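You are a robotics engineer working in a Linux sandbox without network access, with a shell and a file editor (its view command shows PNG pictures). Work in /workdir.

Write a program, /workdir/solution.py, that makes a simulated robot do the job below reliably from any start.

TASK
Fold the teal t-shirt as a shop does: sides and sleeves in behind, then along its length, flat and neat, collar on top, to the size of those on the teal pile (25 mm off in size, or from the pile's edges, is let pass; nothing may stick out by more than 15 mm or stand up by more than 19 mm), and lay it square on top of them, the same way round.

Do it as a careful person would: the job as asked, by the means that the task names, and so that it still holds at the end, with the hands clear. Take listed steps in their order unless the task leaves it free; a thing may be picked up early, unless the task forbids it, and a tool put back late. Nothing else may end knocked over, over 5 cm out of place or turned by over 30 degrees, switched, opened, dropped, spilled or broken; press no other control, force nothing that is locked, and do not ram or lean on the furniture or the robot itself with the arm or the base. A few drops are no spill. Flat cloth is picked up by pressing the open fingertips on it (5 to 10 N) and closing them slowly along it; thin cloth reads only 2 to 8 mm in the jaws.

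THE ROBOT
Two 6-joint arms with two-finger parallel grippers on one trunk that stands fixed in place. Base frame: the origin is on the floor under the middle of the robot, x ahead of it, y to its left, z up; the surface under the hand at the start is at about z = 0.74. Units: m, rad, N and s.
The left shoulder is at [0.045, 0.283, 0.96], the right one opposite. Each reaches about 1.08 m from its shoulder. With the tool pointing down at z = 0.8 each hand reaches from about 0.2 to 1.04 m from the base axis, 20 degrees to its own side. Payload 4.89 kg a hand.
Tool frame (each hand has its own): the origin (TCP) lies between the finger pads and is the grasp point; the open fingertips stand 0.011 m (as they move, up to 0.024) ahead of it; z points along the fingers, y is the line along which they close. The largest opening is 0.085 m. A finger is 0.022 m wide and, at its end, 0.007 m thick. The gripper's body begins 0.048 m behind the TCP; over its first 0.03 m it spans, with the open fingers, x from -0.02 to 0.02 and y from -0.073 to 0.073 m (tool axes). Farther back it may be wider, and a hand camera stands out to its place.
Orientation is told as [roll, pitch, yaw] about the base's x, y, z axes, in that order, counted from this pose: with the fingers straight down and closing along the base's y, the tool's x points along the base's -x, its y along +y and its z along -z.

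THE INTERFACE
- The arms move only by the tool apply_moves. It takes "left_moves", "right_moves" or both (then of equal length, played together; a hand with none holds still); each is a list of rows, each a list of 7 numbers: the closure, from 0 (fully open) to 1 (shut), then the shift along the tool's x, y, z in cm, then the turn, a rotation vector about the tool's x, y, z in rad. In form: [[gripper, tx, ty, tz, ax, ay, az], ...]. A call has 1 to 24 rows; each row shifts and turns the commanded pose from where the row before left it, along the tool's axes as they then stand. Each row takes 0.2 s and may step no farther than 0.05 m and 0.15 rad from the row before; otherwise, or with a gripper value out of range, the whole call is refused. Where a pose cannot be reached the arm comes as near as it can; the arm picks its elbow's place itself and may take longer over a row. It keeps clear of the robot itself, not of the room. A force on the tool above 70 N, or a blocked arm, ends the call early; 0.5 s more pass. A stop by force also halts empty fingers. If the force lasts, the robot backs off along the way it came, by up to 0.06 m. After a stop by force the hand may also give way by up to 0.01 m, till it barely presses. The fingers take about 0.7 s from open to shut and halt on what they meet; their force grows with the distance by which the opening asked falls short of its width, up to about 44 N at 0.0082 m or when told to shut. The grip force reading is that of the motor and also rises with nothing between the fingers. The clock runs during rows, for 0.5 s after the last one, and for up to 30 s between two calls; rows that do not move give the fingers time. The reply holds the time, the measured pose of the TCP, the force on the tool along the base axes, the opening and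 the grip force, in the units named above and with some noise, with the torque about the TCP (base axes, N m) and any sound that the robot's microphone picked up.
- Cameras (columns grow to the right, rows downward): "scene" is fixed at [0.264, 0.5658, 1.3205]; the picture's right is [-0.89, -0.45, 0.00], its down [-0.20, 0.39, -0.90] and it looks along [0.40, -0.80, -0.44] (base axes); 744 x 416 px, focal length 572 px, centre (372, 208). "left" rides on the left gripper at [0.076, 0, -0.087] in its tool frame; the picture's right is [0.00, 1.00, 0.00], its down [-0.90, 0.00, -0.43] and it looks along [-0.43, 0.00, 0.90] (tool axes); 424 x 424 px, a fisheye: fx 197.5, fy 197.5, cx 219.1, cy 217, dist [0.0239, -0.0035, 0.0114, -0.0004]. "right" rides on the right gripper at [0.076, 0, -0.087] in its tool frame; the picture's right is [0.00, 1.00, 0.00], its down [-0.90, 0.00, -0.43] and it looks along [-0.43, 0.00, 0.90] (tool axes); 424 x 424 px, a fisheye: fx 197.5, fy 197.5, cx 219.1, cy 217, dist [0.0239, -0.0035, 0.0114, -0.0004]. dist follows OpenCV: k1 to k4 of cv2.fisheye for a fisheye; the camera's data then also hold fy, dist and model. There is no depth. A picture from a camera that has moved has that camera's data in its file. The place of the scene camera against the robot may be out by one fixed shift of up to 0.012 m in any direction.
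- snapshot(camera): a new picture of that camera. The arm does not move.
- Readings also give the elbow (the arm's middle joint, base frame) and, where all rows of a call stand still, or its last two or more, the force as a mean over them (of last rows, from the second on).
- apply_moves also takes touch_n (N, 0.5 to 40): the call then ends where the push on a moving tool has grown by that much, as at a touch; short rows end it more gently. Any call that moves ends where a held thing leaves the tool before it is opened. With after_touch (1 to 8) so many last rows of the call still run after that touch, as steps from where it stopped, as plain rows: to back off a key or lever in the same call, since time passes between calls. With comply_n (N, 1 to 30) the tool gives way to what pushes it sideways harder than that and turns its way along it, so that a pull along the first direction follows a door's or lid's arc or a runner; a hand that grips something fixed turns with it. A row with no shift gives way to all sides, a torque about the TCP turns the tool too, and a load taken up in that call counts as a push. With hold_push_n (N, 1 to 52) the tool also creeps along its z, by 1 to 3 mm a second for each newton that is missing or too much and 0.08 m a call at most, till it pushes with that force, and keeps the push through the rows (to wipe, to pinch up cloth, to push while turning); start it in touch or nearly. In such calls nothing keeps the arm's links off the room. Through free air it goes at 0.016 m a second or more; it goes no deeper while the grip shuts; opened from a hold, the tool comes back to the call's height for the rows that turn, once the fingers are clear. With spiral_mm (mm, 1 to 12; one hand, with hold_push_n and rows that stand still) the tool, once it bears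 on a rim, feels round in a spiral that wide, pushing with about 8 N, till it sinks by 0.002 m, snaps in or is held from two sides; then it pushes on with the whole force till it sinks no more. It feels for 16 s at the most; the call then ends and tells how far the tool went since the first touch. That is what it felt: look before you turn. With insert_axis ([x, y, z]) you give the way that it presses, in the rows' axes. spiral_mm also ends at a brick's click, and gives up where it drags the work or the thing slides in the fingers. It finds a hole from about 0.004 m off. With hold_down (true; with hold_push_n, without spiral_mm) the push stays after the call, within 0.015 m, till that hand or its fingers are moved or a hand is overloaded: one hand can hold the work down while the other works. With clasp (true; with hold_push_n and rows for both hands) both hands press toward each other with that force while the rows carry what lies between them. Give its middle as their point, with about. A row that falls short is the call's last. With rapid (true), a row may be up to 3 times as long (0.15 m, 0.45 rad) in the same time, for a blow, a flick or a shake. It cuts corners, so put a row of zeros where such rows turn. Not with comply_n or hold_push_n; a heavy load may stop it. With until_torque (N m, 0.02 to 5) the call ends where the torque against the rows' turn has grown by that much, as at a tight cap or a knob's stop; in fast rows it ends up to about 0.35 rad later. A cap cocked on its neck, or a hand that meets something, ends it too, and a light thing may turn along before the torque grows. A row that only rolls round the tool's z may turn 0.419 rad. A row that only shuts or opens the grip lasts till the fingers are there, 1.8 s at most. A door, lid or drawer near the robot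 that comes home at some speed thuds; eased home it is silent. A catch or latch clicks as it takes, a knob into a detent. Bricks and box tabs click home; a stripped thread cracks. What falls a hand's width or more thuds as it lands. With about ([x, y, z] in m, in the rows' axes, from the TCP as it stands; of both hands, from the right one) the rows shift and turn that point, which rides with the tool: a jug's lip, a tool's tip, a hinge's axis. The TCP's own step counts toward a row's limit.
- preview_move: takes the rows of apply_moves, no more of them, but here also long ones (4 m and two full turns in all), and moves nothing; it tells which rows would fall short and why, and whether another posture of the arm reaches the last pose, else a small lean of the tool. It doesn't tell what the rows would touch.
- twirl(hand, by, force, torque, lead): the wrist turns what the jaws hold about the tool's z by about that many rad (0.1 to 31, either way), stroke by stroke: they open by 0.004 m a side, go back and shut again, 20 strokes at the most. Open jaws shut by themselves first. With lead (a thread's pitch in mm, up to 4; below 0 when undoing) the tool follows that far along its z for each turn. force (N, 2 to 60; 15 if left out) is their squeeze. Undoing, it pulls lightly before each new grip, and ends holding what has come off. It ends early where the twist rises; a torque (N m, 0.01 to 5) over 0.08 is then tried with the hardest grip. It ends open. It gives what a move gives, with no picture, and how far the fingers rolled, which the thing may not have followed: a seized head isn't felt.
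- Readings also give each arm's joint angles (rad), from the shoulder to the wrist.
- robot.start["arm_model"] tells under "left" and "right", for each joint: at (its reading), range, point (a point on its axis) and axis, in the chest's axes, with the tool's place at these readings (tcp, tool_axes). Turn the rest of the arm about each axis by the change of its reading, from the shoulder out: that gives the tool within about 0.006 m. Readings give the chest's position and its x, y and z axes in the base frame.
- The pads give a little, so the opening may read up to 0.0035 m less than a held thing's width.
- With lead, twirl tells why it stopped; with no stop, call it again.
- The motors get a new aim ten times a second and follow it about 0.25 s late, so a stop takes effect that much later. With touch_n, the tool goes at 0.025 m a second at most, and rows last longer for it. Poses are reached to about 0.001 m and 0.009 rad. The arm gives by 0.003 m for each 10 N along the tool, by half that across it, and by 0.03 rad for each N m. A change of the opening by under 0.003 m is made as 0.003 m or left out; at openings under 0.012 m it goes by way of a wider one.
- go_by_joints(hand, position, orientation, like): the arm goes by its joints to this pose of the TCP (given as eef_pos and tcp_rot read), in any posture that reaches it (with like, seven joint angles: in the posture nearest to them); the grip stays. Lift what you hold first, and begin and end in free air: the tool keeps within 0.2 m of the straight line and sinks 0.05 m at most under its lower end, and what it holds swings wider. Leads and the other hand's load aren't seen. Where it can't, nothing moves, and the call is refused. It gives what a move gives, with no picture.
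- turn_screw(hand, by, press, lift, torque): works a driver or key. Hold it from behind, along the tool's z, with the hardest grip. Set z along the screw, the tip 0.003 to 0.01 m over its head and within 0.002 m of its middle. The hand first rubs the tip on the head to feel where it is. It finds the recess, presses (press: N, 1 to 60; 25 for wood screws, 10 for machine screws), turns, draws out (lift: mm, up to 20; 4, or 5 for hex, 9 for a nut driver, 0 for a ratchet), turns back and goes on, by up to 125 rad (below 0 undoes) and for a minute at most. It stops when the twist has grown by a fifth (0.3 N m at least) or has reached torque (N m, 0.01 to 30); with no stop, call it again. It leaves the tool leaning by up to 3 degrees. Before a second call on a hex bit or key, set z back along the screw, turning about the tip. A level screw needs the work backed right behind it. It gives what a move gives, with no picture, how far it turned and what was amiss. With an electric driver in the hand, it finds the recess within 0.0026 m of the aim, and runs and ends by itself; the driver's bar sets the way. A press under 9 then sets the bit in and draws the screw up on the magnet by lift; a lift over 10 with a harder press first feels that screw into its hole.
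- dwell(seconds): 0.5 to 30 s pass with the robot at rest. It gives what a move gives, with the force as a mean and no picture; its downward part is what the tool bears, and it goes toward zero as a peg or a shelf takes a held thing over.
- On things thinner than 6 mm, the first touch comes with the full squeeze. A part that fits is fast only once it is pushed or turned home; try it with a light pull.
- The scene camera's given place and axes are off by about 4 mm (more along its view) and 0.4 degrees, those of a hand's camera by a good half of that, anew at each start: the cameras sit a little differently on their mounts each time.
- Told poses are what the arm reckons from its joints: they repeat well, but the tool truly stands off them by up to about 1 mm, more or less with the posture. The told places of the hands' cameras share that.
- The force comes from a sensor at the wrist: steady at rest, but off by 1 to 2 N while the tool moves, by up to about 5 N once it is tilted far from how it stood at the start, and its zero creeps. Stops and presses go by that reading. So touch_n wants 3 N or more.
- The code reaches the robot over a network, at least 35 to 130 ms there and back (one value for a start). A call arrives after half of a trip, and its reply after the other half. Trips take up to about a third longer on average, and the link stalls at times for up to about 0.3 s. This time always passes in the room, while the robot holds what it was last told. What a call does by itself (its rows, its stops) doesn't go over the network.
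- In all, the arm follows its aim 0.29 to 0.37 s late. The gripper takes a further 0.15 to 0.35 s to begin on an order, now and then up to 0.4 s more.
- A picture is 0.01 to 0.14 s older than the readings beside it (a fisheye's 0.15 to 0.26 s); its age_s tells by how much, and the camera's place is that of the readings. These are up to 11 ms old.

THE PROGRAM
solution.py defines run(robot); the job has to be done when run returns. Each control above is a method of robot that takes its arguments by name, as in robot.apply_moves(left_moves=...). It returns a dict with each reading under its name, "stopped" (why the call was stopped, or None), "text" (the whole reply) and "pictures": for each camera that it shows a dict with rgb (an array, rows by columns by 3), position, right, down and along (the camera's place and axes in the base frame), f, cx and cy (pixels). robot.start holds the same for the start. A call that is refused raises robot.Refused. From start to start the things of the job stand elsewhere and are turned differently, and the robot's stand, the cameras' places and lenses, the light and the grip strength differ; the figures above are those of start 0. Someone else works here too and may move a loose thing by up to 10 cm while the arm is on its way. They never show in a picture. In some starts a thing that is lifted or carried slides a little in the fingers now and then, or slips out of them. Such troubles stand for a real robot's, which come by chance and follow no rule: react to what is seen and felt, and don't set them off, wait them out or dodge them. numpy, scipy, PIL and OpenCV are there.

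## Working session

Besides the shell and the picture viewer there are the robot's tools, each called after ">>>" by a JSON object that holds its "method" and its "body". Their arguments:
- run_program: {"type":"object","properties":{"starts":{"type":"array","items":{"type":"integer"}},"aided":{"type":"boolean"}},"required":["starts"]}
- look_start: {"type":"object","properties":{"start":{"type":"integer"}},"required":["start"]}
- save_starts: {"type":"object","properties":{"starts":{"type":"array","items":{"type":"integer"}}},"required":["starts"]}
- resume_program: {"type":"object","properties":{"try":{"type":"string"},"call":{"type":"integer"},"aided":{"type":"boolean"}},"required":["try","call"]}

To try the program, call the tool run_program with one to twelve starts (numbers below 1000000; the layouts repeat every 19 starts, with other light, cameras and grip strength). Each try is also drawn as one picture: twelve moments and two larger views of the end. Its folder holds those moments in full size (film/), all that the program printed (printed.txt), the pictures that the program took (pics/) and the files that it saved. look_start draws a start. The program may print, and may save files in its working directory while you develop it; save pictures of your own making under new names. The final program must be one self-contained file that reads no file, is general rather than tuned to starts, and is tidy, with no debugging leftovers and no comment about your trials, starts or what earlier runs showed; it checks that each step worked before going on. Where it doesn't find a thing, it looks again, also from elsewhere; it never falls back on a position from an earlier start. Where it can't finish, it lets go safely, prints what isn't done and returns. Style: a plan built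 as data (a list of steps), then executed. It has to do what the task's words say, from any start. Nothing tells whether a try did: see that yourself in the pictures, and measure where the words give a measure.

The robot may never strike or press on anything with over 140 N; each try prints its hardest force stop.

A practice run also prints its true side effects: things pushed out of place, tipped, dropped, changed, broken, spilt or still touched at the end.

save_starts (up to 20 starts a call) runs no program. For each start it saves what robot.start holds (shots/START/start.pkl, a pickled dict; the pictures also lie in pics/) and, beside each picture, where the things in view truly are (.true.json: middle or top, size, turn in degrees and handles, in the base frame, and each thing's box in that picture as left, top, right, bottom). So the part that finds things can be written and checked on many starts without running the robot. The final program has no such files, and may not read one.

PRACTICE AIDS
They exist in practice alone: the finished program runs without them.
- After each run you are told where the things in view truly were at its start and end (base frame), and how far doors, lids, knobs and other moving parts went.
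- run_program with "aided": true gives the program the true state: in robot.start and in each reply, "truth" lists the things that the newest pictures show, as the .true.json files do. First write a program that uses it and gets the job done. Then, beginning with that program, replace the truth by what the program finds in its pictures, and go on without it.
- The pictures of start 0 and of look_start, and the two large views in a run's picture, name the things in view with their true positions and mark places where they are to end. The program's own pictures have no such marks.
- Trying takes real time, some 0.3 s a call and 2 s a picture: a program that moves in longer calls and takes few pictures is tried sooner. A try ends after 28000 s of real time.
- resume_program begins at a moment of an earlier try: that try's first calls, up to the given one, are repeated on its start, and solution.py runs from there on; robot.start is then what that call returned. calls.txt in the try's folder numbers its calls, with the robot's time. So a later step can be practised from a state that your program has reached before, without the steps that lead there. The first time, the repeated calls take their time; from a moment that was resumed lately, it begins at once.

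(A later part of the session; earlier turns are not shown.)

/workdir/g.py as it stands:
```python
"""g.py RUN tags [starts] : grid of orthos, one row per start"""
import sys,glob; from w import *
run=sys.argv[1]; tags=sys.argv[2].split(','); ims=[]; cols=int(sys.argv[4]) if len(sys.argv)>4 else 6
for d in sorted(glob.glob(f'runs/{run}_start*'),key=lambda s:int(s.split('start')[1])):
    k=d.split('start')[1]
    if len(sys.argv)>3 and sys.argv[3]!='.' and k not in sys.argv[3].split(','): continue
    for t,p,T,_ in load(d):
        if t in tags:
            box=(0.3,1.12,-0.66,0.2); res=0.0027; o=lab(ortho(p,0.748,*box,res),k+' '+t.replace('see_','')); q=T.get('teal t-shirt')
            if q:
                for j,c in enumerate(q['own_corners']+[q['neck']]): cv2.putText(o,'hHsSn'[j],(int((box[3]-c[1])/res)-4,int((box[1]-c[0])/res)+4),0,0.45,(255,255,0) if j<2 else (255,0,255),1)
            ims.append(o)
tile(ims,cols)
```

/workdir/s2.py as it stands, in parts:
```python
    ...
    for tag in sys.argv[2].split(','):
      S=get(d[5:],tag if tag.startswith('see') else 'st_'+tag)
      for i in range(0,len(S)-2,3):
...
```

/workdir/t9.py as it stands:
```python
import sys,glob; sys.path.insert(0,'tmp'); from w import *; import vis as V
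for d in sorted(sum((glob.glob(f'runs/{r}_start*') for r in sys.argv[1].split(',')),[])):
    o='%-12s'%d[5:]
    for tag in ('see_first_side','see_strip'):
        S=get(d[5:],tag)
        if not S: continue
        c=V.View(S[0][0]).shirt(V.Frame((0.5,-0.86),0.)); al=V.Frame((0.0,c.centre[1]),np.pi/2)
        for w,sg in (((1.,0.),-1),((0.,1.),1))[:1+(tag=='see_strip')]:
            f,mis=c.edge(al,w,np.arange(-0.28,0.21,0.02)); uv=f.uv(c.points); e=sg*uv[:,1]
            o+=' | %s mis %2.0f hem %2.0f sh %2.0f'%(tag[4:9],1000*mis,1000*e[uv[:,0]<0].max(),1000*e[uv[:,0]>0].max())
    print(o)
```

```bash
cd /workdir; for k in 9 0 1 2 3; do echo == $k; grep "STEP\|SETBACK\|NOT\|TRIAL\|refused" runs/031_start$k/log.txt | sed -n '/take_tip/,$p' | sed 's/\[[0-9]*\] //g; s/STEP //' | cut -c1-420 | head -60 | tr '\n' ';' | cut -c1-3000; echo; done; python3 g.py 031 take_tip,take_opposite_tip,free_hem 9,0,1 8
```

```text
== 9
take_tip 40.5; 46.3 dt 1.7 ('r', [0.72, -0.183, 0.767], [-0.5, -0.2, 5.3], 0.0504) NOT ARRIVED ["stopped in row 3 (right hand): the force on the tool changed by as much as was asked; the commanded pose now lies on the row's line, as far along as t"];take_opposite_tip 49.3;spread_by_tips 67.5; 72.6 dt 2.8 ('l', [0.62, -0.057, 1.34], [-0.5, -3.1, -0.7], 0.0032) ('r', [0.62, -0.46, 1.34], [-0.2, 2.5, -1.1], 0.0041) NOT ARRIVED ["stopped in row 6 (right hand): the force on the tool changed by as much as was asked; the commanded pose now lies on the row's line, as far along as t"];free_hem 78.3; 95.7 dt 3.4 ('l', [0.62, 0.056, 1.34], [-0.1, -4.4, -1.0], 0.0041) ('r', [0.621, -0.576, 1.338], [0.3, 2.8, -0.2], 0.0032) NOT ARRIVED ["stopped in row 7 (left hand): the force on the tool changed by as much as was asked; the commanded pose now lies on the row's line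, as far along as th"];116.8 dt 1.6 ('l', [0.621, 0.021, 1.34], [-0.3, -4.7, -1.0], 0.0041) ('r', [0.62, -0.541, 1.338], [0.4, 4.3, -0.3], 0.0048) NOT ARRIVED ["stopped in row 3 (right hand): the force on the tool changed by as much as was asked; the commanded pose now lies on the row's line, as far along as t"];TRIAL OK;lift_shirt 144.1;clear_tray 144.1;clear_basket 144.1;take_tip 144.1;150.4 dt 2.1 ('r', [0.653, -0.339, 0.754], [0.2, -1.3, 3.7], 0.0504) NOT ARRIVED ["stopped in row 4 (right hand): the force on the tool changed by as much as was asked; the commanded pose now lies on the row's line, as far along as t"];take_opposite_tip 153.1;164.5 dt 2.6 ('l', [0.667, -0.223, 0.744], [-0.5, -0.6, 1.7], 0.0504) NOT ARRIVED ["stopped in row 4 (left hand): the force on the tool changed by as much as was asked; the commanded pose now lies on the row's line, as far along as th"];spread_by_tips 171.4;178.6 dt 5.2 ('l', [0.618, 0.081, 1.339], [-0.5, -4.0, -0.9], 0.0028) ('r', [0.62, -0.602, 1.339], [0.3, 2.8, -1.3], 0.0052) NOT ARRIVED ["stopped in row 12 (right hand): the force on the tool changed by as much as was asked; the commanded pose now lies on the row's line, as far along as "];free_hem 184.6;201.0 dt 2.5 ('l', [0.621, -0.049, 1.339], [-1.0, -4.1, -1.2], 0.0032) ('r', [0.621, -0.472, 1.338], [0.5, 3.3, -0.5], 0.0032) NOT ARRIVED ["stopped in row 5 (left hand): the force on the tool changed by as much as was asked; the commanded pose now lies on the row's line, as far along as th"];TRIAL OK;survey 273.8;clear_tray 280.8;lift_shirt 280.8;clear_tray 280.8;clear_basket 280.8;take_tip 280.8;286.9 dt 2.0 ('r', [0.734, -0.23, 0.76], [0.7, 0.1, 3.2], 0.0504) NOT ARRIVED ["stopped in row 4 (right hand): the force on the tool changed by as much as was asked; the commanded pose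 now lies on the row's line, as far along as t"];take_opposite_tip 289.2;299.8 dt 2.6 ('l', [0.723, -0.323, 0.748], [-0.2, 0.0, 1.8], 0.0504) NOT ARRIVED ["stopped in row 4 (left hand): the force on the tool changed by as much as was asked; the commanded pose now lies on the row's line, as far along as th"];spread_by_tips 307.0;311.

== 0
take_tip 39.4; 45.9 dt 2.4 ('r', [0.65, -0.051, 0.749], [-0.3, 0.6, 3.6], 0.05) NOT ARRIVED ["stopped in row 4 (right hand): the force on the tool changed by as much as was asked; the commanded pose now lies on the row's line, as far along as t"];take_opposite_tip 48.8;spread_by_tips 62.3; 69.8 dt 5.2 ('l', [0.621, 0.09, 1.34], [0.0, -3.7, -1.3], 0.0032) ('r', [0.62, -0.609, 1.34], [0.8, 3.9, -0.7], 0.0059) NOT ARRIVED ["stopped in row 12 (right hand): the force on the tool changed by as much as was asked; the commanded pose now lies on the row's line, as far along as "];free_hem 75.5; 92.9 dt 2.9 ('l', [0.623, 0.073, 1.338], [0.0, -2.9, -1.1], 0.0041) ('r', [0.622, -0.594, 1.339], [0.4, 3.6, -1.0], 0.0049) NOT ARRIVED ["stopped in row 6 (right hand): the force on the tool changed by as much as was asked; the commanded pose now lies on the row's line, as far along as t"];TRIAL OK;lift_shirt 117.8;clear_tray 117.8;clear_basket 117.8;take_tip 117.8;124.3 dt 2.3 ('r', [0.577, -0.198, 0.748], [0.7, -0.1, 2.6], 0.0505) NOT ARRIVED ["stopped in row 4 (right hand): the force on the tool changed by as much as was asked; the commanded pose now lies on the row's line, as far along as t"];take_opposite_tip 127.1;  preview refused;SETBACK the cloth lies out of reach;lift_shirt 143.6;clear_tray 143.6;clear_basket 143.6;take_tip 143.6;149.8 dt 1.9 ('r', [0.742, -0.123, 0.761], [1.5, 0.8, 2.8], 0.0505) NOT ARRIVED ["stopped in row 4 (right hand): the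 force on the tool changed by as much as was asked; the commanded pose now lies on the row's line, as far along as t"];take_opposite_tip 156.8;168.7 dt 2.6 ('l', [0.509, -0.369, 0.745], [-0.1, 0.5, 2.1], 0.0505) NOT ARRIVED ["stopped in row 4 (left hand): the force on the tool changed by as much as was asked; the commanded pose now lies on the row's line, as far along as th"];spread_by_tips 172.2;178.8 dt 3.7 ('l', [0.622, -0.007, 1.339], [0.1, -3.6, -1.1], 0.0027) ('r', [0.619, -0.513, 1.34], [0.5, 3.6, -1.4], 0.0041) NOT ARRIVED ["stopped in row 8 (left hand): the force on the tool changed by as much as was asked; the commanded pose now lies on the row's line, as far along as th"];free_hem 184.7;202.5 dt 3.6 ('l', [0.619, 0.061, 1.339], [0.1, -3.4, -1.2], 0.0032) ('r', [0.622, -0.582, 1.34], [0.1, 3.6, -0.7], 0.0032) NOT ARRIVED ["stopped in row 8 (left hand): the force on the tool changed by as much as was asked; the commanded pose now lies on the row's line, as far along as th"];222.7 dt 3.3 ('l', [0.619, 0.086, 1.34], [0.2, -2.9, -0.9], 0.0035) ('r', [0.62, -0.606, 1.34], [-0.2, 3.4, -1.4], 0.0041) NOT ARRIVED ["stopped in row 7 (right hand): the force on the tool changed by as much as was asked; the commanded pose now lies on the row's line, as far along as t"];TRIAL OK;lift_shirt 247.8;clear_tray 247.8;clear_basket 247.8;take_tip 247.8;254.3 dt 2.4 ('r', [0.667, -0.041, 0.749], [-0.1, 0.4, 3.2], 0.0505) NOT ARRIVED ["stopped in row 4 (right hand): the force on the tool changed by as much as was asked; the com

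== 1
take_tip 52.8; 59.2 dt 2.2 ('r', [0.745, -0.144, 0.753], [-0.5, 0.6, 4.4], 0.05) NOT ARRIVED ["stopped in row 4 (right hand): the force on the tool changed by as much as was asked; the commanded pose now lies on the row's line, as far along as t"];take_opposite_tip 66.6; 78.1 dt 2.5 ('l', [0.651, -0.277, 0.744], [0.2, 1.0, 2.4], 0.0504) NOT ARRIVED ["stopped in row 4 (left hand): the force on the tool changed by as much as was asked; the commanded pose now lies on the row's line, as far along as th"];spread_by_tips 85.3; 92.1 dt 4.9 ('l', [0.618, 0.051, 1.34], [-1.5, -4.0, -0.9], 0.0047) ('r', [0.62, -0.572, 1.34], [-0.2, 3.6, -0.9], 0.0032) NOT ARRIVED ["stopped in row 11 (left hand): the force on the tool changed by as much as was asked; the commanded pose now lies on the row's line, as far along as t"];free_hem 98.2;115.2 dt 2.2 ('l', [0.619, 0.043, 1.339], [-0.9, -5.2, -1.2], 0.0036) ('r', [0.623, -0.565, 1.339], [-0.1, 4.7, 0.0], 0.0029) NOT ARRIVED ["stopped in row 4 (left hand): the force on the tool changed by as much as was asked; the commanded pose now lies on the row's line, as far along as th"];137.8 dt 2.6 ('l', [0.621, 0.016, 1.34], [-1.1, -4.8, -1.0], 0.0032) ('r', [0.622, -0.535, 1.339], [0.0, 4.0, -0.1], 0.0047) NOT ARRIVED ["stopped in row 5 (left hand): the force on the tool changed by as much as was asked; the commanded pose now lies on the row's line, as far along as th"];159.9 dt 2.3 ('l', [0.62, 0.029, 1.34], [-1.1, -4.4, -0.5], 0.0036) ('r', [0.621, -0.55, 1.338], [-0.3, 3.3, -0.8], 0.0043) NOT ARRIVED ["stopped in row 5 (right hand): the force on the tool changed by as much as was asked; the commanded pose now lies on the row's line, as far along as t"];TRIAL OK;lift_shirt 185.7;clear_tray 185.7;clear_basket 185.7;take_tip 185.7;191.9 dt 1.9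 ('r', [0.511, -0.154, 0.76], [-0.7, -0.3, 4.2], 0.0504) NOT ARRIVED ["stopped in row 4 (right hand): the force on the tool changed by as much as was asked; the commanded pose now lies on the row's line, as far along as t"];take_opposite_tip 194.9;  preview refused;SETBACK the cloth lies out of reach;lift_shirt 210.8;clear_tray 210.8;clear_basket 210.8;take_tip 210.8;216.6 dt 2.1 ('r', [0.754, -0.171, 0.758], [0.4, 0.4, 3.1], 0.0504) NOT ARRIVED ["stopped in row 4 (right hand): the force on the tool changed by as much as was asked; the commanded pose now lies on the row's line, as far along as t"];take_opposite_tip 219.3;230.8 dt 2.5 ('l', [0.623, -0.099, 0.747], [-1.2, -0.1, 3.6], 0.0504) NOT ARRIVED ["stopped in row 4 (left hand): the force on the tool changed by as much as was asked; the commanded pose now lies on the row's line, as far along as th"];spread_by_tips 233.2;238.4 dt 3.3 ('l', [0.618, 0.085, 1.339], [-0.6, -4.8, -0.7], 0.0043) ('r', [0.619, -0.607, 1.339], [-0.4, 3.4, -0.6], 0.0022) NOT ARRIVED ["stopped in row 8 (right hand): the force on the tool changed by as much as was asked; the commanded pose now lies on the row's line, as far along as t"];free_hem 244.5;257.2 dt

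== 2
take_tip 52.5; 59.1 dt 2.4 ('r', [0.571, -0.071, 0.748], [0.0, 0.1, 3.1], 0.05) NOT ARRIVED ["stopped in row 4 (right hand): the force on the tool changed by as much as was asked; the commanded pose now lies on the row's line, as far along as t"];take_opposite_tip 66.0; 76.8 dt 2.5 ('l', [0.641, -0.205, 0.745], [-1.0, 1.2, 2.6], 0.0504) NOT ARRIVED ["stopped in row 4 (left hand): the force on the tool changed by as much as was asked; the commanded pose now lies on the row's line, as far along as th"];spread_by_tips 83.8; 91.5 dt 5.6 ('l', [0.622, 0.095, 1.341], [-0.4, -2.6, -1.0], 0.0032) ('r', [0.62, -0.617, 1.339], [0.2, 2.4, -0.5], 0.0048) NOT ARRIVED ["stopped in row 14 (right hand): the force on the tool changed by as much as was asked; the commanded pose now lies on the row's line, as far along as "];free_hem 97.4;116.0 dt 3.5 ('l', [0.621, 0.087, 1.338], [-0.5, -3.4, -0.9], 0.0027) ('r', [0.621, -0.609, 1.34], [0.5, 3.9, -0.9], 0.0027) NOT ARRIVED ["stopped in row 7 (left hand): the force on the tool changed by as much as was asked; the commanded pose now lies on the row's line, as far along as th"];TRIAL OK;lift_shirt 141.3;clear_tray 141.3;clear_basket 141.3;take_tip 141.3;147.9 dt 2.5 ('r', [0.618, -0.394, 0.746], [0.1, -0.2, 2.8], 0.0504) NOT ARRIVED ["stopped in row 4 (right hand): the force on the tool changed by as much as was asked; the commanded pose now lies on the row's line, as far along as t"];take_opposite_tip 154.8;166.5 dt 2.5 ('l', [0.613, -0.203, 0.746], [-0.5, 0.8, 2.4], 0.0504) NOT ARRIVED ["stopped in row 4 (left hand): the force on the tool changed by as much as was asked; the commanded pose now lies on the row's line, as far along as th"];spread_by_tips 173.5;181.2 dt 5.7 ('l', [0.619, 0.097, 1.34], [-0.6, -2.7, -1.0], 0.0032) ('r', [0.62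, -0.619, 1.339], [0.5, 2.5, -0.6], 0.0036) NOT ARRIVED ["stopped in row 14 (left hand): the force on the tool changed by as much as was asked; the commanded pose now lies on the row's line, as far along as t"];free_hem 186.9;204.6 dt 3.0 ('l', [0.622, 0.074, 1.34], [-0.7, -3.0, -1.0], 0.0032) ('r', [0.621, -0.594, 1.34], [0.6, 3.4, -0.4], 0.0036) NOT ARRIVED ["stopped in row 6 (left hand): the force on the tool changed by as much as was asked; the commanded pose now lies on the row's line, as far along as th"];TRIAL OK;survey 228.4;clear_tray 232.6;lift_shirt 232.6;235.7 dt 3.1 ('l', [0.781, -0.34, 1.052], [-1.0, -0.1, -0.9], 0.0853) ('r', [0.615, -0.604, 1.107], [0.2, -0.2, 0.6], 0.0853) NOT ARRIVED ['left hand out of reach, approached as far as the arm can: row 7 (row 7: joint 3 at its end (1 is at the shoulder); short by 0.113 m and 0.105 rad)'];SETBACK a move was stopped or fell short;survey 239.1;clear_tray 243.7;lift_shirt 243.7;246.7 dt 3.0 ('l', [0.781, -0.342, 1.052], [-1.1, -0.4, -0.4], 0.0853) ('r', [0.614, -0.605, 1.105], [0.3, -0.1, 0.5], 0.0853) NOT ARRIVED ['left hand out of reach, approached as far as the arm can: row 7 (row 7: joint 3 at its end (1 is at the shoulde

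== 3
take_tip 42.1; 49.0 dt 2.5 ('r', [0.613, -0.124, 0.745], [-0.1, -0.2, 3.1], 0.05) NOT ARRIVED ["stopped in row 4 (right hand): the force on the tool changed by as much as was asked; the commanded pose now lies on the row's line, as far along as t"];take_opposite_tip 51.5; 63.8 dt 2.9 ('l', [0.676, -0.198, 0.744], [-0.8, 0.8, 2.3], 0.0505) NOT ARRIVED ["stopped in row 4 (left hand): the force on the tool changed by as much as was asked; the commanded pose now lies on the row's line, as far along as th"];spread_by_tips 67.5; 75.0 dt 5.6 ('l', [0.622, 0.104, 1.34], [0.0, -2.4, -1.1], 0.0032) ('r', [0.62, -0.624, 1.34], [0.2, 3.1, -0.8], 0.0055) NOT ARRIVED ["stopped in row 13 (left hand): the force on the tool changed by as much as was asked; the commanded pose now lies on the row's line, as far along as t"];free_hem 81.7; 96.2 dt 3.6 ('l', [0.621, 0.091, 1.34], [-0.7, -3.5, -0.9], 0.0032) ('r', [0.622, -0.612, 1.339], [0.0, 3.8, -0.9], 0.0045) NOT ARRIVED ["stopped in row 7 (left hand): the force on the tool changed by as much as was asked; the commanded pose now lies on the row's line, as far along as th"];TRIAL OK;lift_shirt 126.1;clear_tray 126.1;clear_basket 126.1;take_tip 126.1;133.0 dt 2.5 ('r', [0.701, -0.471, 0.746], [-0.6, 0.2, 2.6], 0.0505) NOT ARRIVED ["stopped in row 4 (right hand): the force on the tool changed by as much as was asked; the commanded pose now lies on the row's line, as far along as t"];take_opposite_tip 135.8;spread_by_tips 150.3;157.7 dt 5.5 ('l', [0.62, 0.113, 1.339], [-0.5, -4.4, -1.1], 0.0035) ('r', [0.62, -0.633, 1.34], [-0.1, 4.0, -1.0], 0.0047) NOT ARRIVED ["stopped in row 11 (right hand): the force on the tool changed by as much as was asked; the commanded pose now lies on the row's line, as far along as "];free_hem 163.6;181.4 dt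 2.9 ('l', [0.621, 0.076, 1.338], [0.0, -3.7, -1.1], 0.0045) ('r', [0.622, -0.597, 1.338], [0.4, 3.3, -0.9], 0.0047) NOT ARRIVED ["stopped in row 7 (left hand): the force on the tool changed by as much as was asked; the commanded pose now lies on the row's line, as far along as th"];TRIAL OK;survey 207.8;clear_tray 212.3;lift_shirt 212.3;215.6 dt 3.3 ('l', [0.777, -0.343, 1.055], [-0.2, 0.2, -0.2], 0.0853) ('r', [0.615, -0.602, 1.107], [0.4, -0.2, -0.6], 0.0853) NOT ARRIVED ['left hand out of reach, approached as far as the arm can: row 7 (row 7: joint 3 at its end (1 is at the shoulder); short by 0.115 m and 0.105 rad)'];SETBACK a move was stopped or fell short;survey 219.1;clear_tray 223.7;lift_shirt 223.7;227.2 dt 3.5 ('l', [0.78, -0.341, 1.049], [0.2, -0.1, -0.3], 0.0853) ('r', [0.615, -0.603, 1.105], [0.3, 0.1, -0.2], 0.0853) NOT ARRIVED ['left hand out of reach, approached as far as the arm can: row 7 (row 7: joint 3 at its end (1 is at the shoulder); short by 0.117 m and 0.105 rad)'];SETBACK a move was stopped or fell short;survey 230.8;clear_tray 235.4;lift_shirt 235.4;238.9 dt 3.5 ('l', [0.78, -0.34, 1.055], [0.7, 0.0, -1.3], 0.0853) ('r', [0.615, -0.603, 1.106], [-0.1, -0.1, -
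```

View /workdir/tmp/a.png

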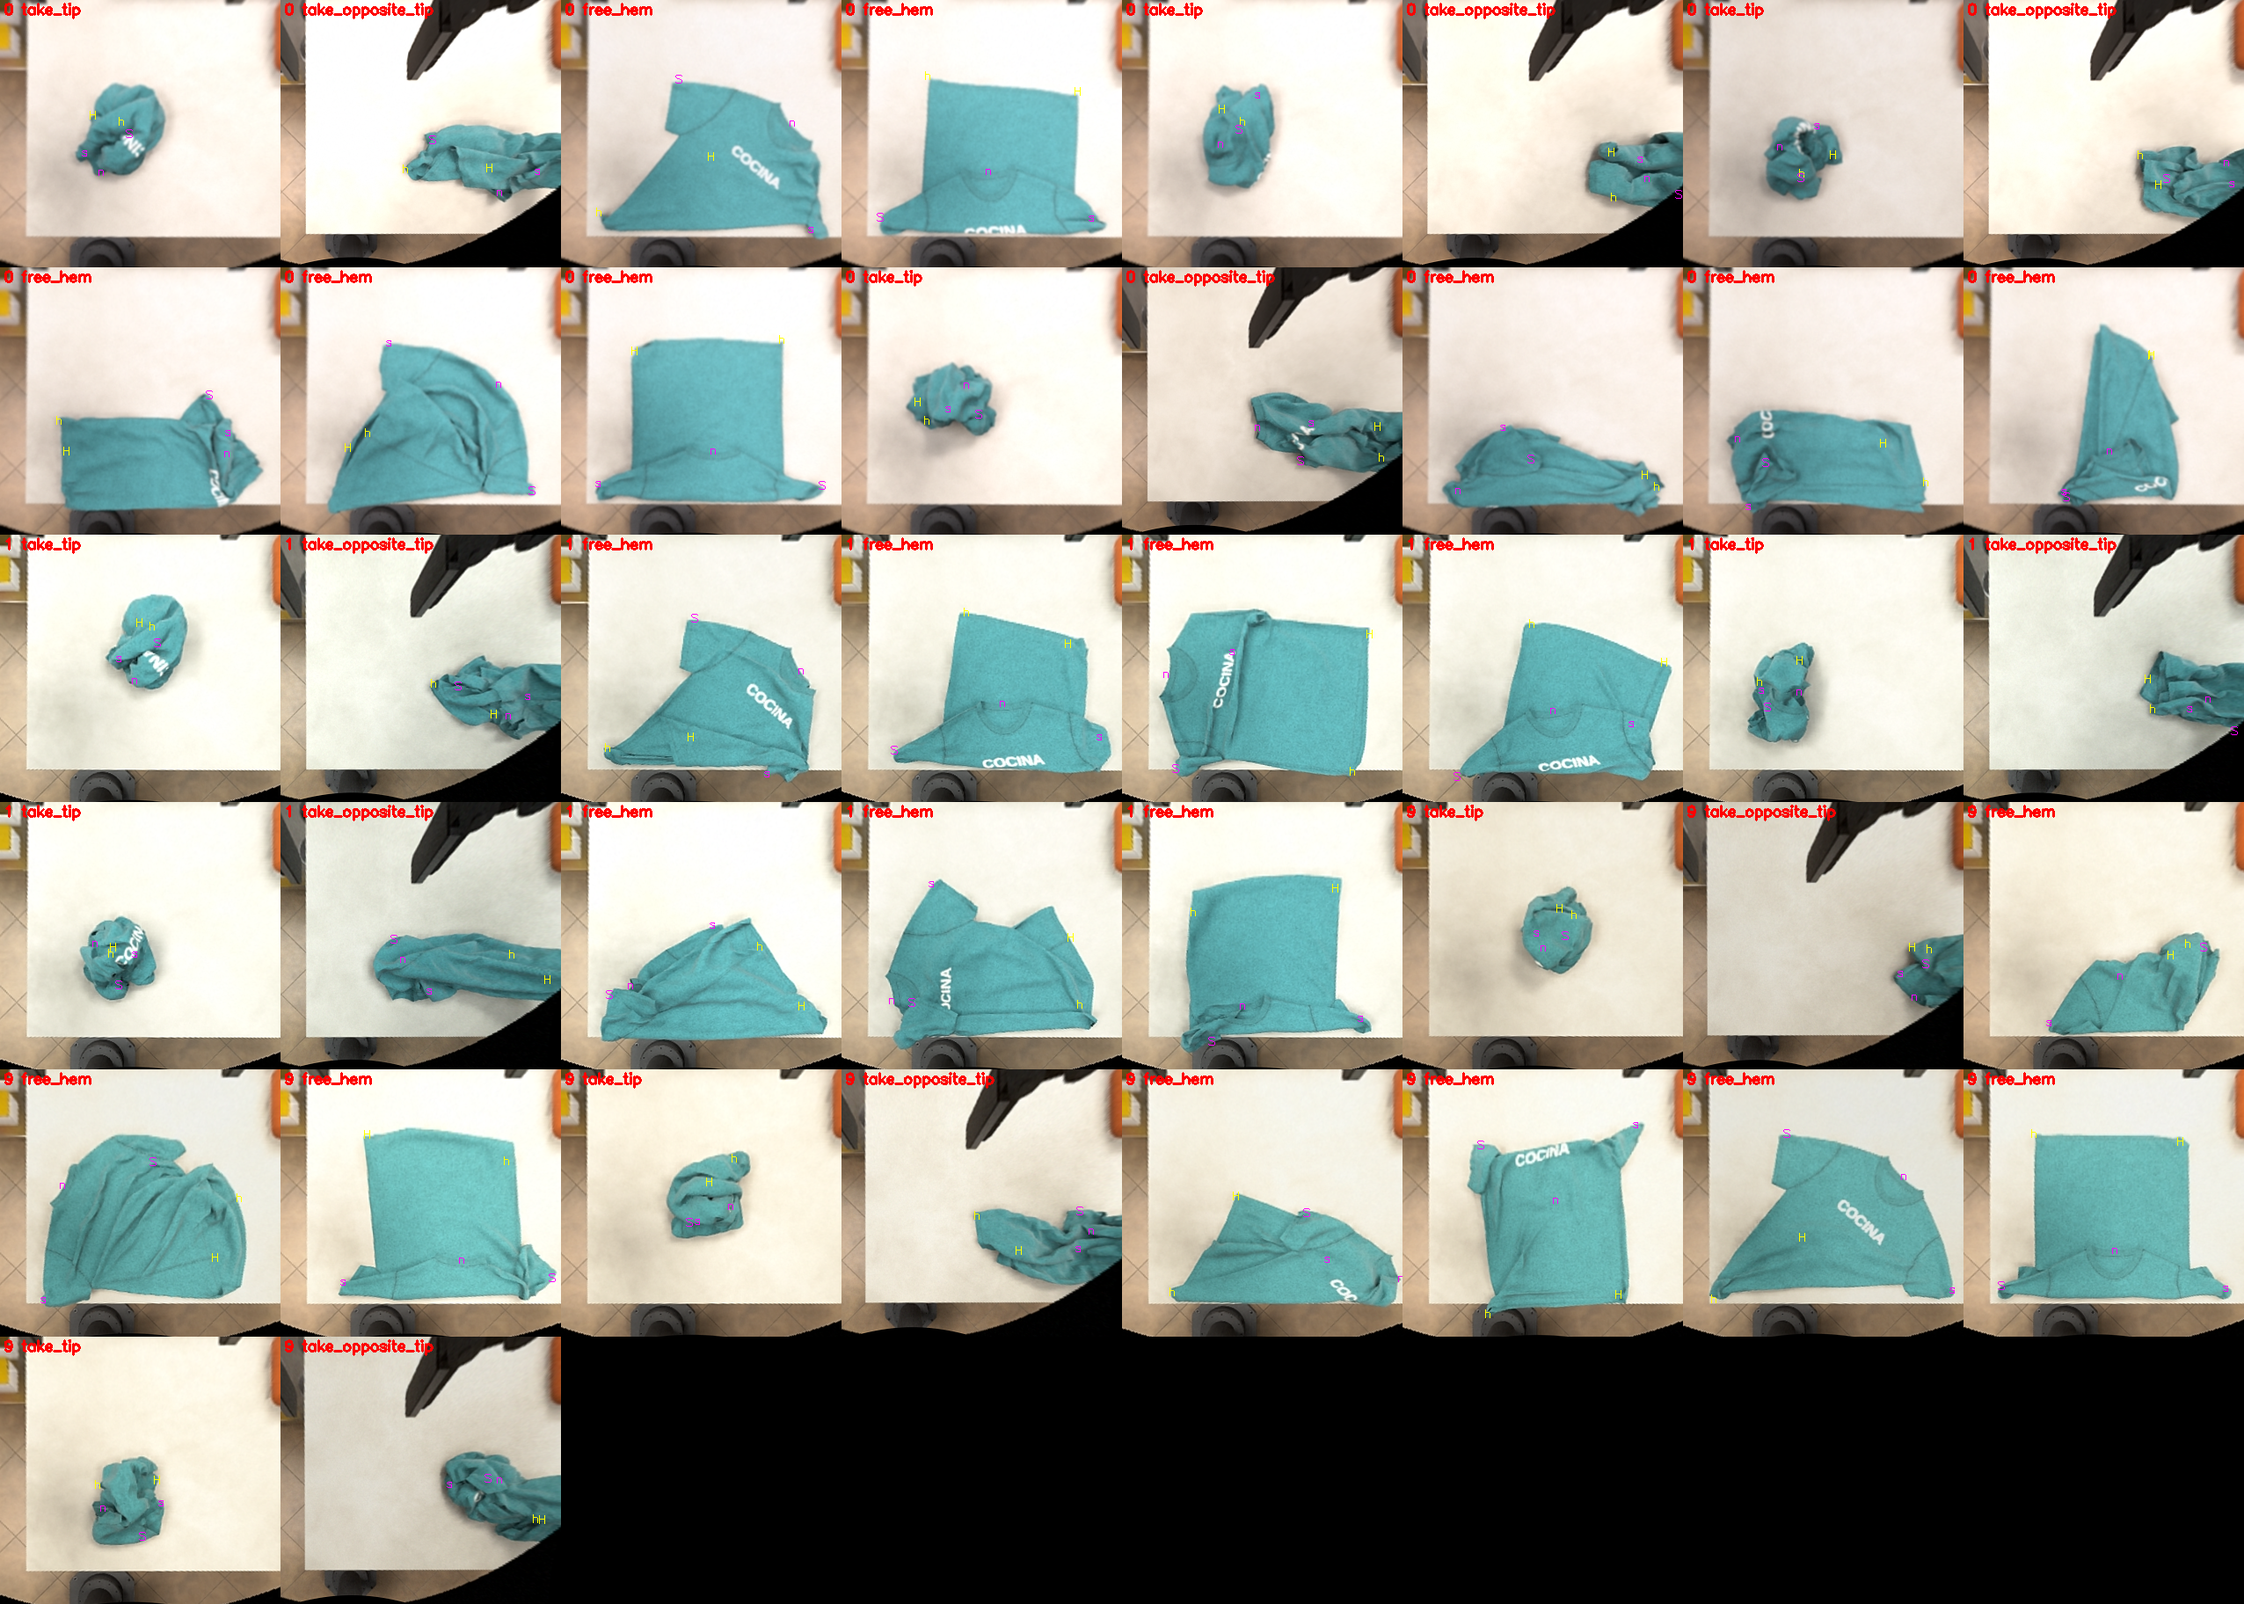

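```bash
cd /workdir; sed -n '/STEP survey 228/,+12p' runs/031_start2/log.txt | cut -c1-200; echo; tail -22 runs/031_start0/log.txt | cut -c1-330; echo; sed -n '/STEP see_outline/,$p' runs/031_start16/log.txt | grep "STEP\|relief\|SNAP\|NOT\|seen" | sed 's/\[\[.*\]\]//' | cut -c1-170; grep -c SETBACK runs/031_start16/log.txt; python3 t9.py 031 | grep 16
```

```text
[2109] STEP survey 228.4
[2112] 230.6 dt 2.2 ('l', [0.5, 0.4, 1.09], [-0.3, 0.1, -0.2], 0.0853) ('r', [0.62, -0.45, 1.2], [0.3, 0.2, 0.3], 0.0853) 
[2113]   SNAP survey right [[0.689, -0.092, 0.766], [0.685, -0.033, 0.742], [0.653, -0.101, 0.741], [0.612, 0.012, 0.745]] [0.701, -0.175, 0.805] 0.855
[2116] 232.6 dt 2.0 ('l', [0.5, 0.4, 1.09], [-0.5, 0.2, 0.2], 0.0853) ('r', [0.602, -0.851, 1.12], [0.0, -0.1, 0.2], 0.0853) 
[2117]   SNAP survey right [[0.689, -0.092, 0.766], [0.685, -0.033, 0.742], [0.653, -0.101, 0.741], [0.612, 0.012, 0.745]] [0.701, -0.175, 0.805] 0.855
[2117] STEP clear_tray 232.6
[2117]   seen pile [0.502, -0.851, 0.02] basket [0.964, -0.767, -1.61] truth [('folded', [0.505, -0.853, 0.773], -89.0), ('unifor', [0.5, -0.859, 0.745], -90.0)]
[2117] STEP lift_shirt 232.6
[2121] 235.7 dt 3.1 ('l', [0.781, -0.34, 1.052], [-1.0, -0.1, -0.9], 0.0853) ('r', [0.615, -0.604, 1.107], [0.2, -0.2, 0.6], 0.0853) NOT ARRIVED ['left hand out of reach, approached as far as the arm 
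[2121] SETBACK a move was stopped or fell short
[2124] 237.4 dt 1.7 ('l', [0.781, -0.34, 1.052], [-1.2, 0.0, -0.7], 0.0452) 
[2130] 239.1 dt 1.7 ('r', [0.615, -0.604, 1.107], [-0.2, 0.4, 0.0], 0.0452) 
[2130] STEP survey 239.1

[3220]   fit 0.59 [0.038, -0.074] -0.38
[3220]   fit 0.53 [0.034, -0.268] 0.32
[3229] 311.4 dt 2.8 ('l', [0.42, 0.007, 0.74], [2.5, -1.7, 13.9], 0.0513) ('r', [0.667, -0.106, 0.74], [0.0, 0.0, 4.6], 0.0505) 
[3296] 318.8 dt 7.4 ('l', [0.42, 0.007, 0.742], [2.5, -1.9, 10.9], 0.0035) ('r', [0.667, -0.106, 0.739], [-1.2, -1.2, 6.8], 0.0041) 
[3319] 321.6 dt 2.8 ('l', [0.62, -0.124, 1.34], [0.3, -1.2, -1.4], 0.0035) ('r', [0.62, -0.396, 1.34], [0.7, 0.8, -2.0], 0.0041) 
[3331] 323.6 dt 2.0 ('l', [0.62, -0.102, 1.339], [0.1, -4.0, -1.4], 0.0035) ('r', [0.621, -0.418, 1.34], [0.5, 3.9, -1.6], 0.0041) NOT ARRIVED ["stopped in row 4 (left hand): the force on the tool changed by as much as was asked; the commanded pose now lies on the row's line, as far along as th"]
[3357] 327.1 dt 3.5 ('l', [0.44, -0.109, 0.766], [1.2, -1.9, 0.7], 0.0032) ('r', [0.44, -0.411, 0.766], [0.8, 2.6, -0.4], 0.0041) 
[3373] 329.7 dt 2.6 ('l', [0.44, -0.109, 0.766], [0.3, 0.1, 0.3], 0.0251) ('r', [0.44, -0.411, 0.766], [0.6, 0.5, -0.4], 0.0248) 
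[3380] 331.0 dt 1.3 ('l', [0.44, -0.109, 0.826], [0.2, 0.0, -0.5], 0.0251) ('r', [0.44, -0.411, 0.826], [0.8, 0.6, -0.9], 0.0248) 
[3384] 333.1 dt 2.1 ('l', [0.5, 0.4, 1.09], [0.4, 0.1, -0.6], 0.0853) ('r', [0.68, -0.2, 1.23], [0.4, 0.8, -1.3], 0.0853) 
[3385]   SNAP free_hem right [[0.852, -0.376, 0.745], [0.848, -0.373, 0.748], [0.432, -0.108, 0.756], [0.415, -0.114, 0.748]] [0.557, -0.247, 0.764] 0.795
[3385]   fit 0.37 [0.876, -0.435] 2.95
[3385]   fit 0.54 [0.488, 0.197] -1.17
[3385]   fit 0.34 [0.59, -0.811] 1.17
[3396] 335.9 dt 2.8 ('l', [0.421, -0.113, 0.74], [1.8, -2.3, 9.3], 0.0524) ('r', [0.926, -0.23, 0.74], [0.0, 0.5, 6.9], 0.0505) 
[3437] 339.9 dt 4.0 ('l', [0.421, -0.113, 0.741], [-0.6, 3.1, 17.3], 0.0049) ('r', [0.926, -0.23, 0.74], [-0.1, 0.0, 5.8], 0.0051) 
[3447] 340.9 dt 1.0 ('l', [0.421, -0.111, 0.82], [1.0, -0.2, -0.5], 0.0043) ('r', [0.927, -0.229, 0.842], [-0.1, 0.6, -1.0], 0.0049) NOT ARRIVED ['left hand out of reach, approached as far as the arm can: row 1 (row 1: the arm would meet the other arm; short by 0.019 m and 0.0 rad)']
[3447] SETBACK a move was stopped or fell short
[3460] 342.8 dt 1.9 ('l', [0.421, -0.111, 0.826], [0.2, 0.3, -0.4], 0.0443) NOT ARRIVED ['left hand out of reach, approached as far as the arm can: row 2 (row 2: the arm would meet the other arm; short by 0.04 m and 0.0 rad)']
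[3470] 344.9 dt 2.1 ('r', [0.927, -0.229, 0.95], [0.5, 1.1, -1.3], 0.0448) 
[3470] STEP survey 344.9
[3470] ABORT

[1846] STEP see_outline 205.4
[1852]   SNAP see_outline right  [0.703, -0.055, 0.783] 0.832
[1856]   SNAP see_outline right  [0.703, -0.055, 0.783] 0.832
[1859]   SNAP see_outline right  [0.703, -0.055, 0.783] 0.832
[1861]   relief [0.024, 0.034, 0.042]
[1861]   seen pile [0.51, -0.06, 0.01] basket [1.019, -0.78, -1.571] truth [('folded', [0.507, -0.057, 0.773], -90.0), ('unifor', [0.504, -0.06, 0.745], -90.0)]
[1861] STEP return_tray 210.4
[1865]   SNAP return_tray right  [0.703, -0.055, 0.783] 0.832
[1970]   SNAP return_tray right  [0.828, -0.756, 0.781] 0.831
[1970]   seen pile [0.652, -0.777, 0.152] basket [1.019, -0.78, -1.571] truth [('folded', [0.638, -0.783, 0.773], -82.0), ('unifor', [0.636, -0.79, 0.745], -82.0), ('laun
[1970] STEP pat_flat 227.7
[1973]   SNAP pat_flat right  [0.828, -0.756, 0.781] 0.831
[1976]   SNAP pat_flat right  [0.828, -0.756, 0.781] 0.831
[1979]   SNAP pat_flat right  [0.828, -0.756, 0.781] 0.831
[1980]   relief [0.024, 0.034, 0.042]
[2303]   SNAP pat_flat right  [0.826, -0.757, 0.783] 0.814
[2305]   SNAP pat_flat right  [0.826, -0.757, 0.783] 0.814
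[2308]   SNAP pat_flat right  [0.826, -0.757, 0.783] 0.814
[2310]   relief [0.021, 0.025, 0.028]
[2310] STEP see_flatness 275.7
[2310] STEP return_basket 275.7
[2314]   SNAP return_basket right  [0.826, -0.757, 0.783] 0.814
[2330]   SNAP return_basket right  [0.826, -0.757, 0.783] 0.814
[2330]   seen pile [0.652, -0.777, 0.152] basket [0.616, -0.007, 0.088] truth [('laundr', [0.618, -0.007, 0.782], -86.0)]
[2330] STEP clear_hands 291.4
0
031_start16  | first mis  3 hem  2 sh 14 | strip mis  8 hem  3 sh  3 | strip mis 12 hem  9 sh 13
```

```bash
cd /workdir; python3 s2.py 031 see_outline 16 2; cp tmp/a.png tmp/b.png; sed -i "s/tag if tag.startswith('see') else 'st_'+tag/tag if '_' in tag else 'st_'+tag/" s2.py; python3 s2.py 031 see_outline,pat_flat 16 6
```

```text
(no output)
```

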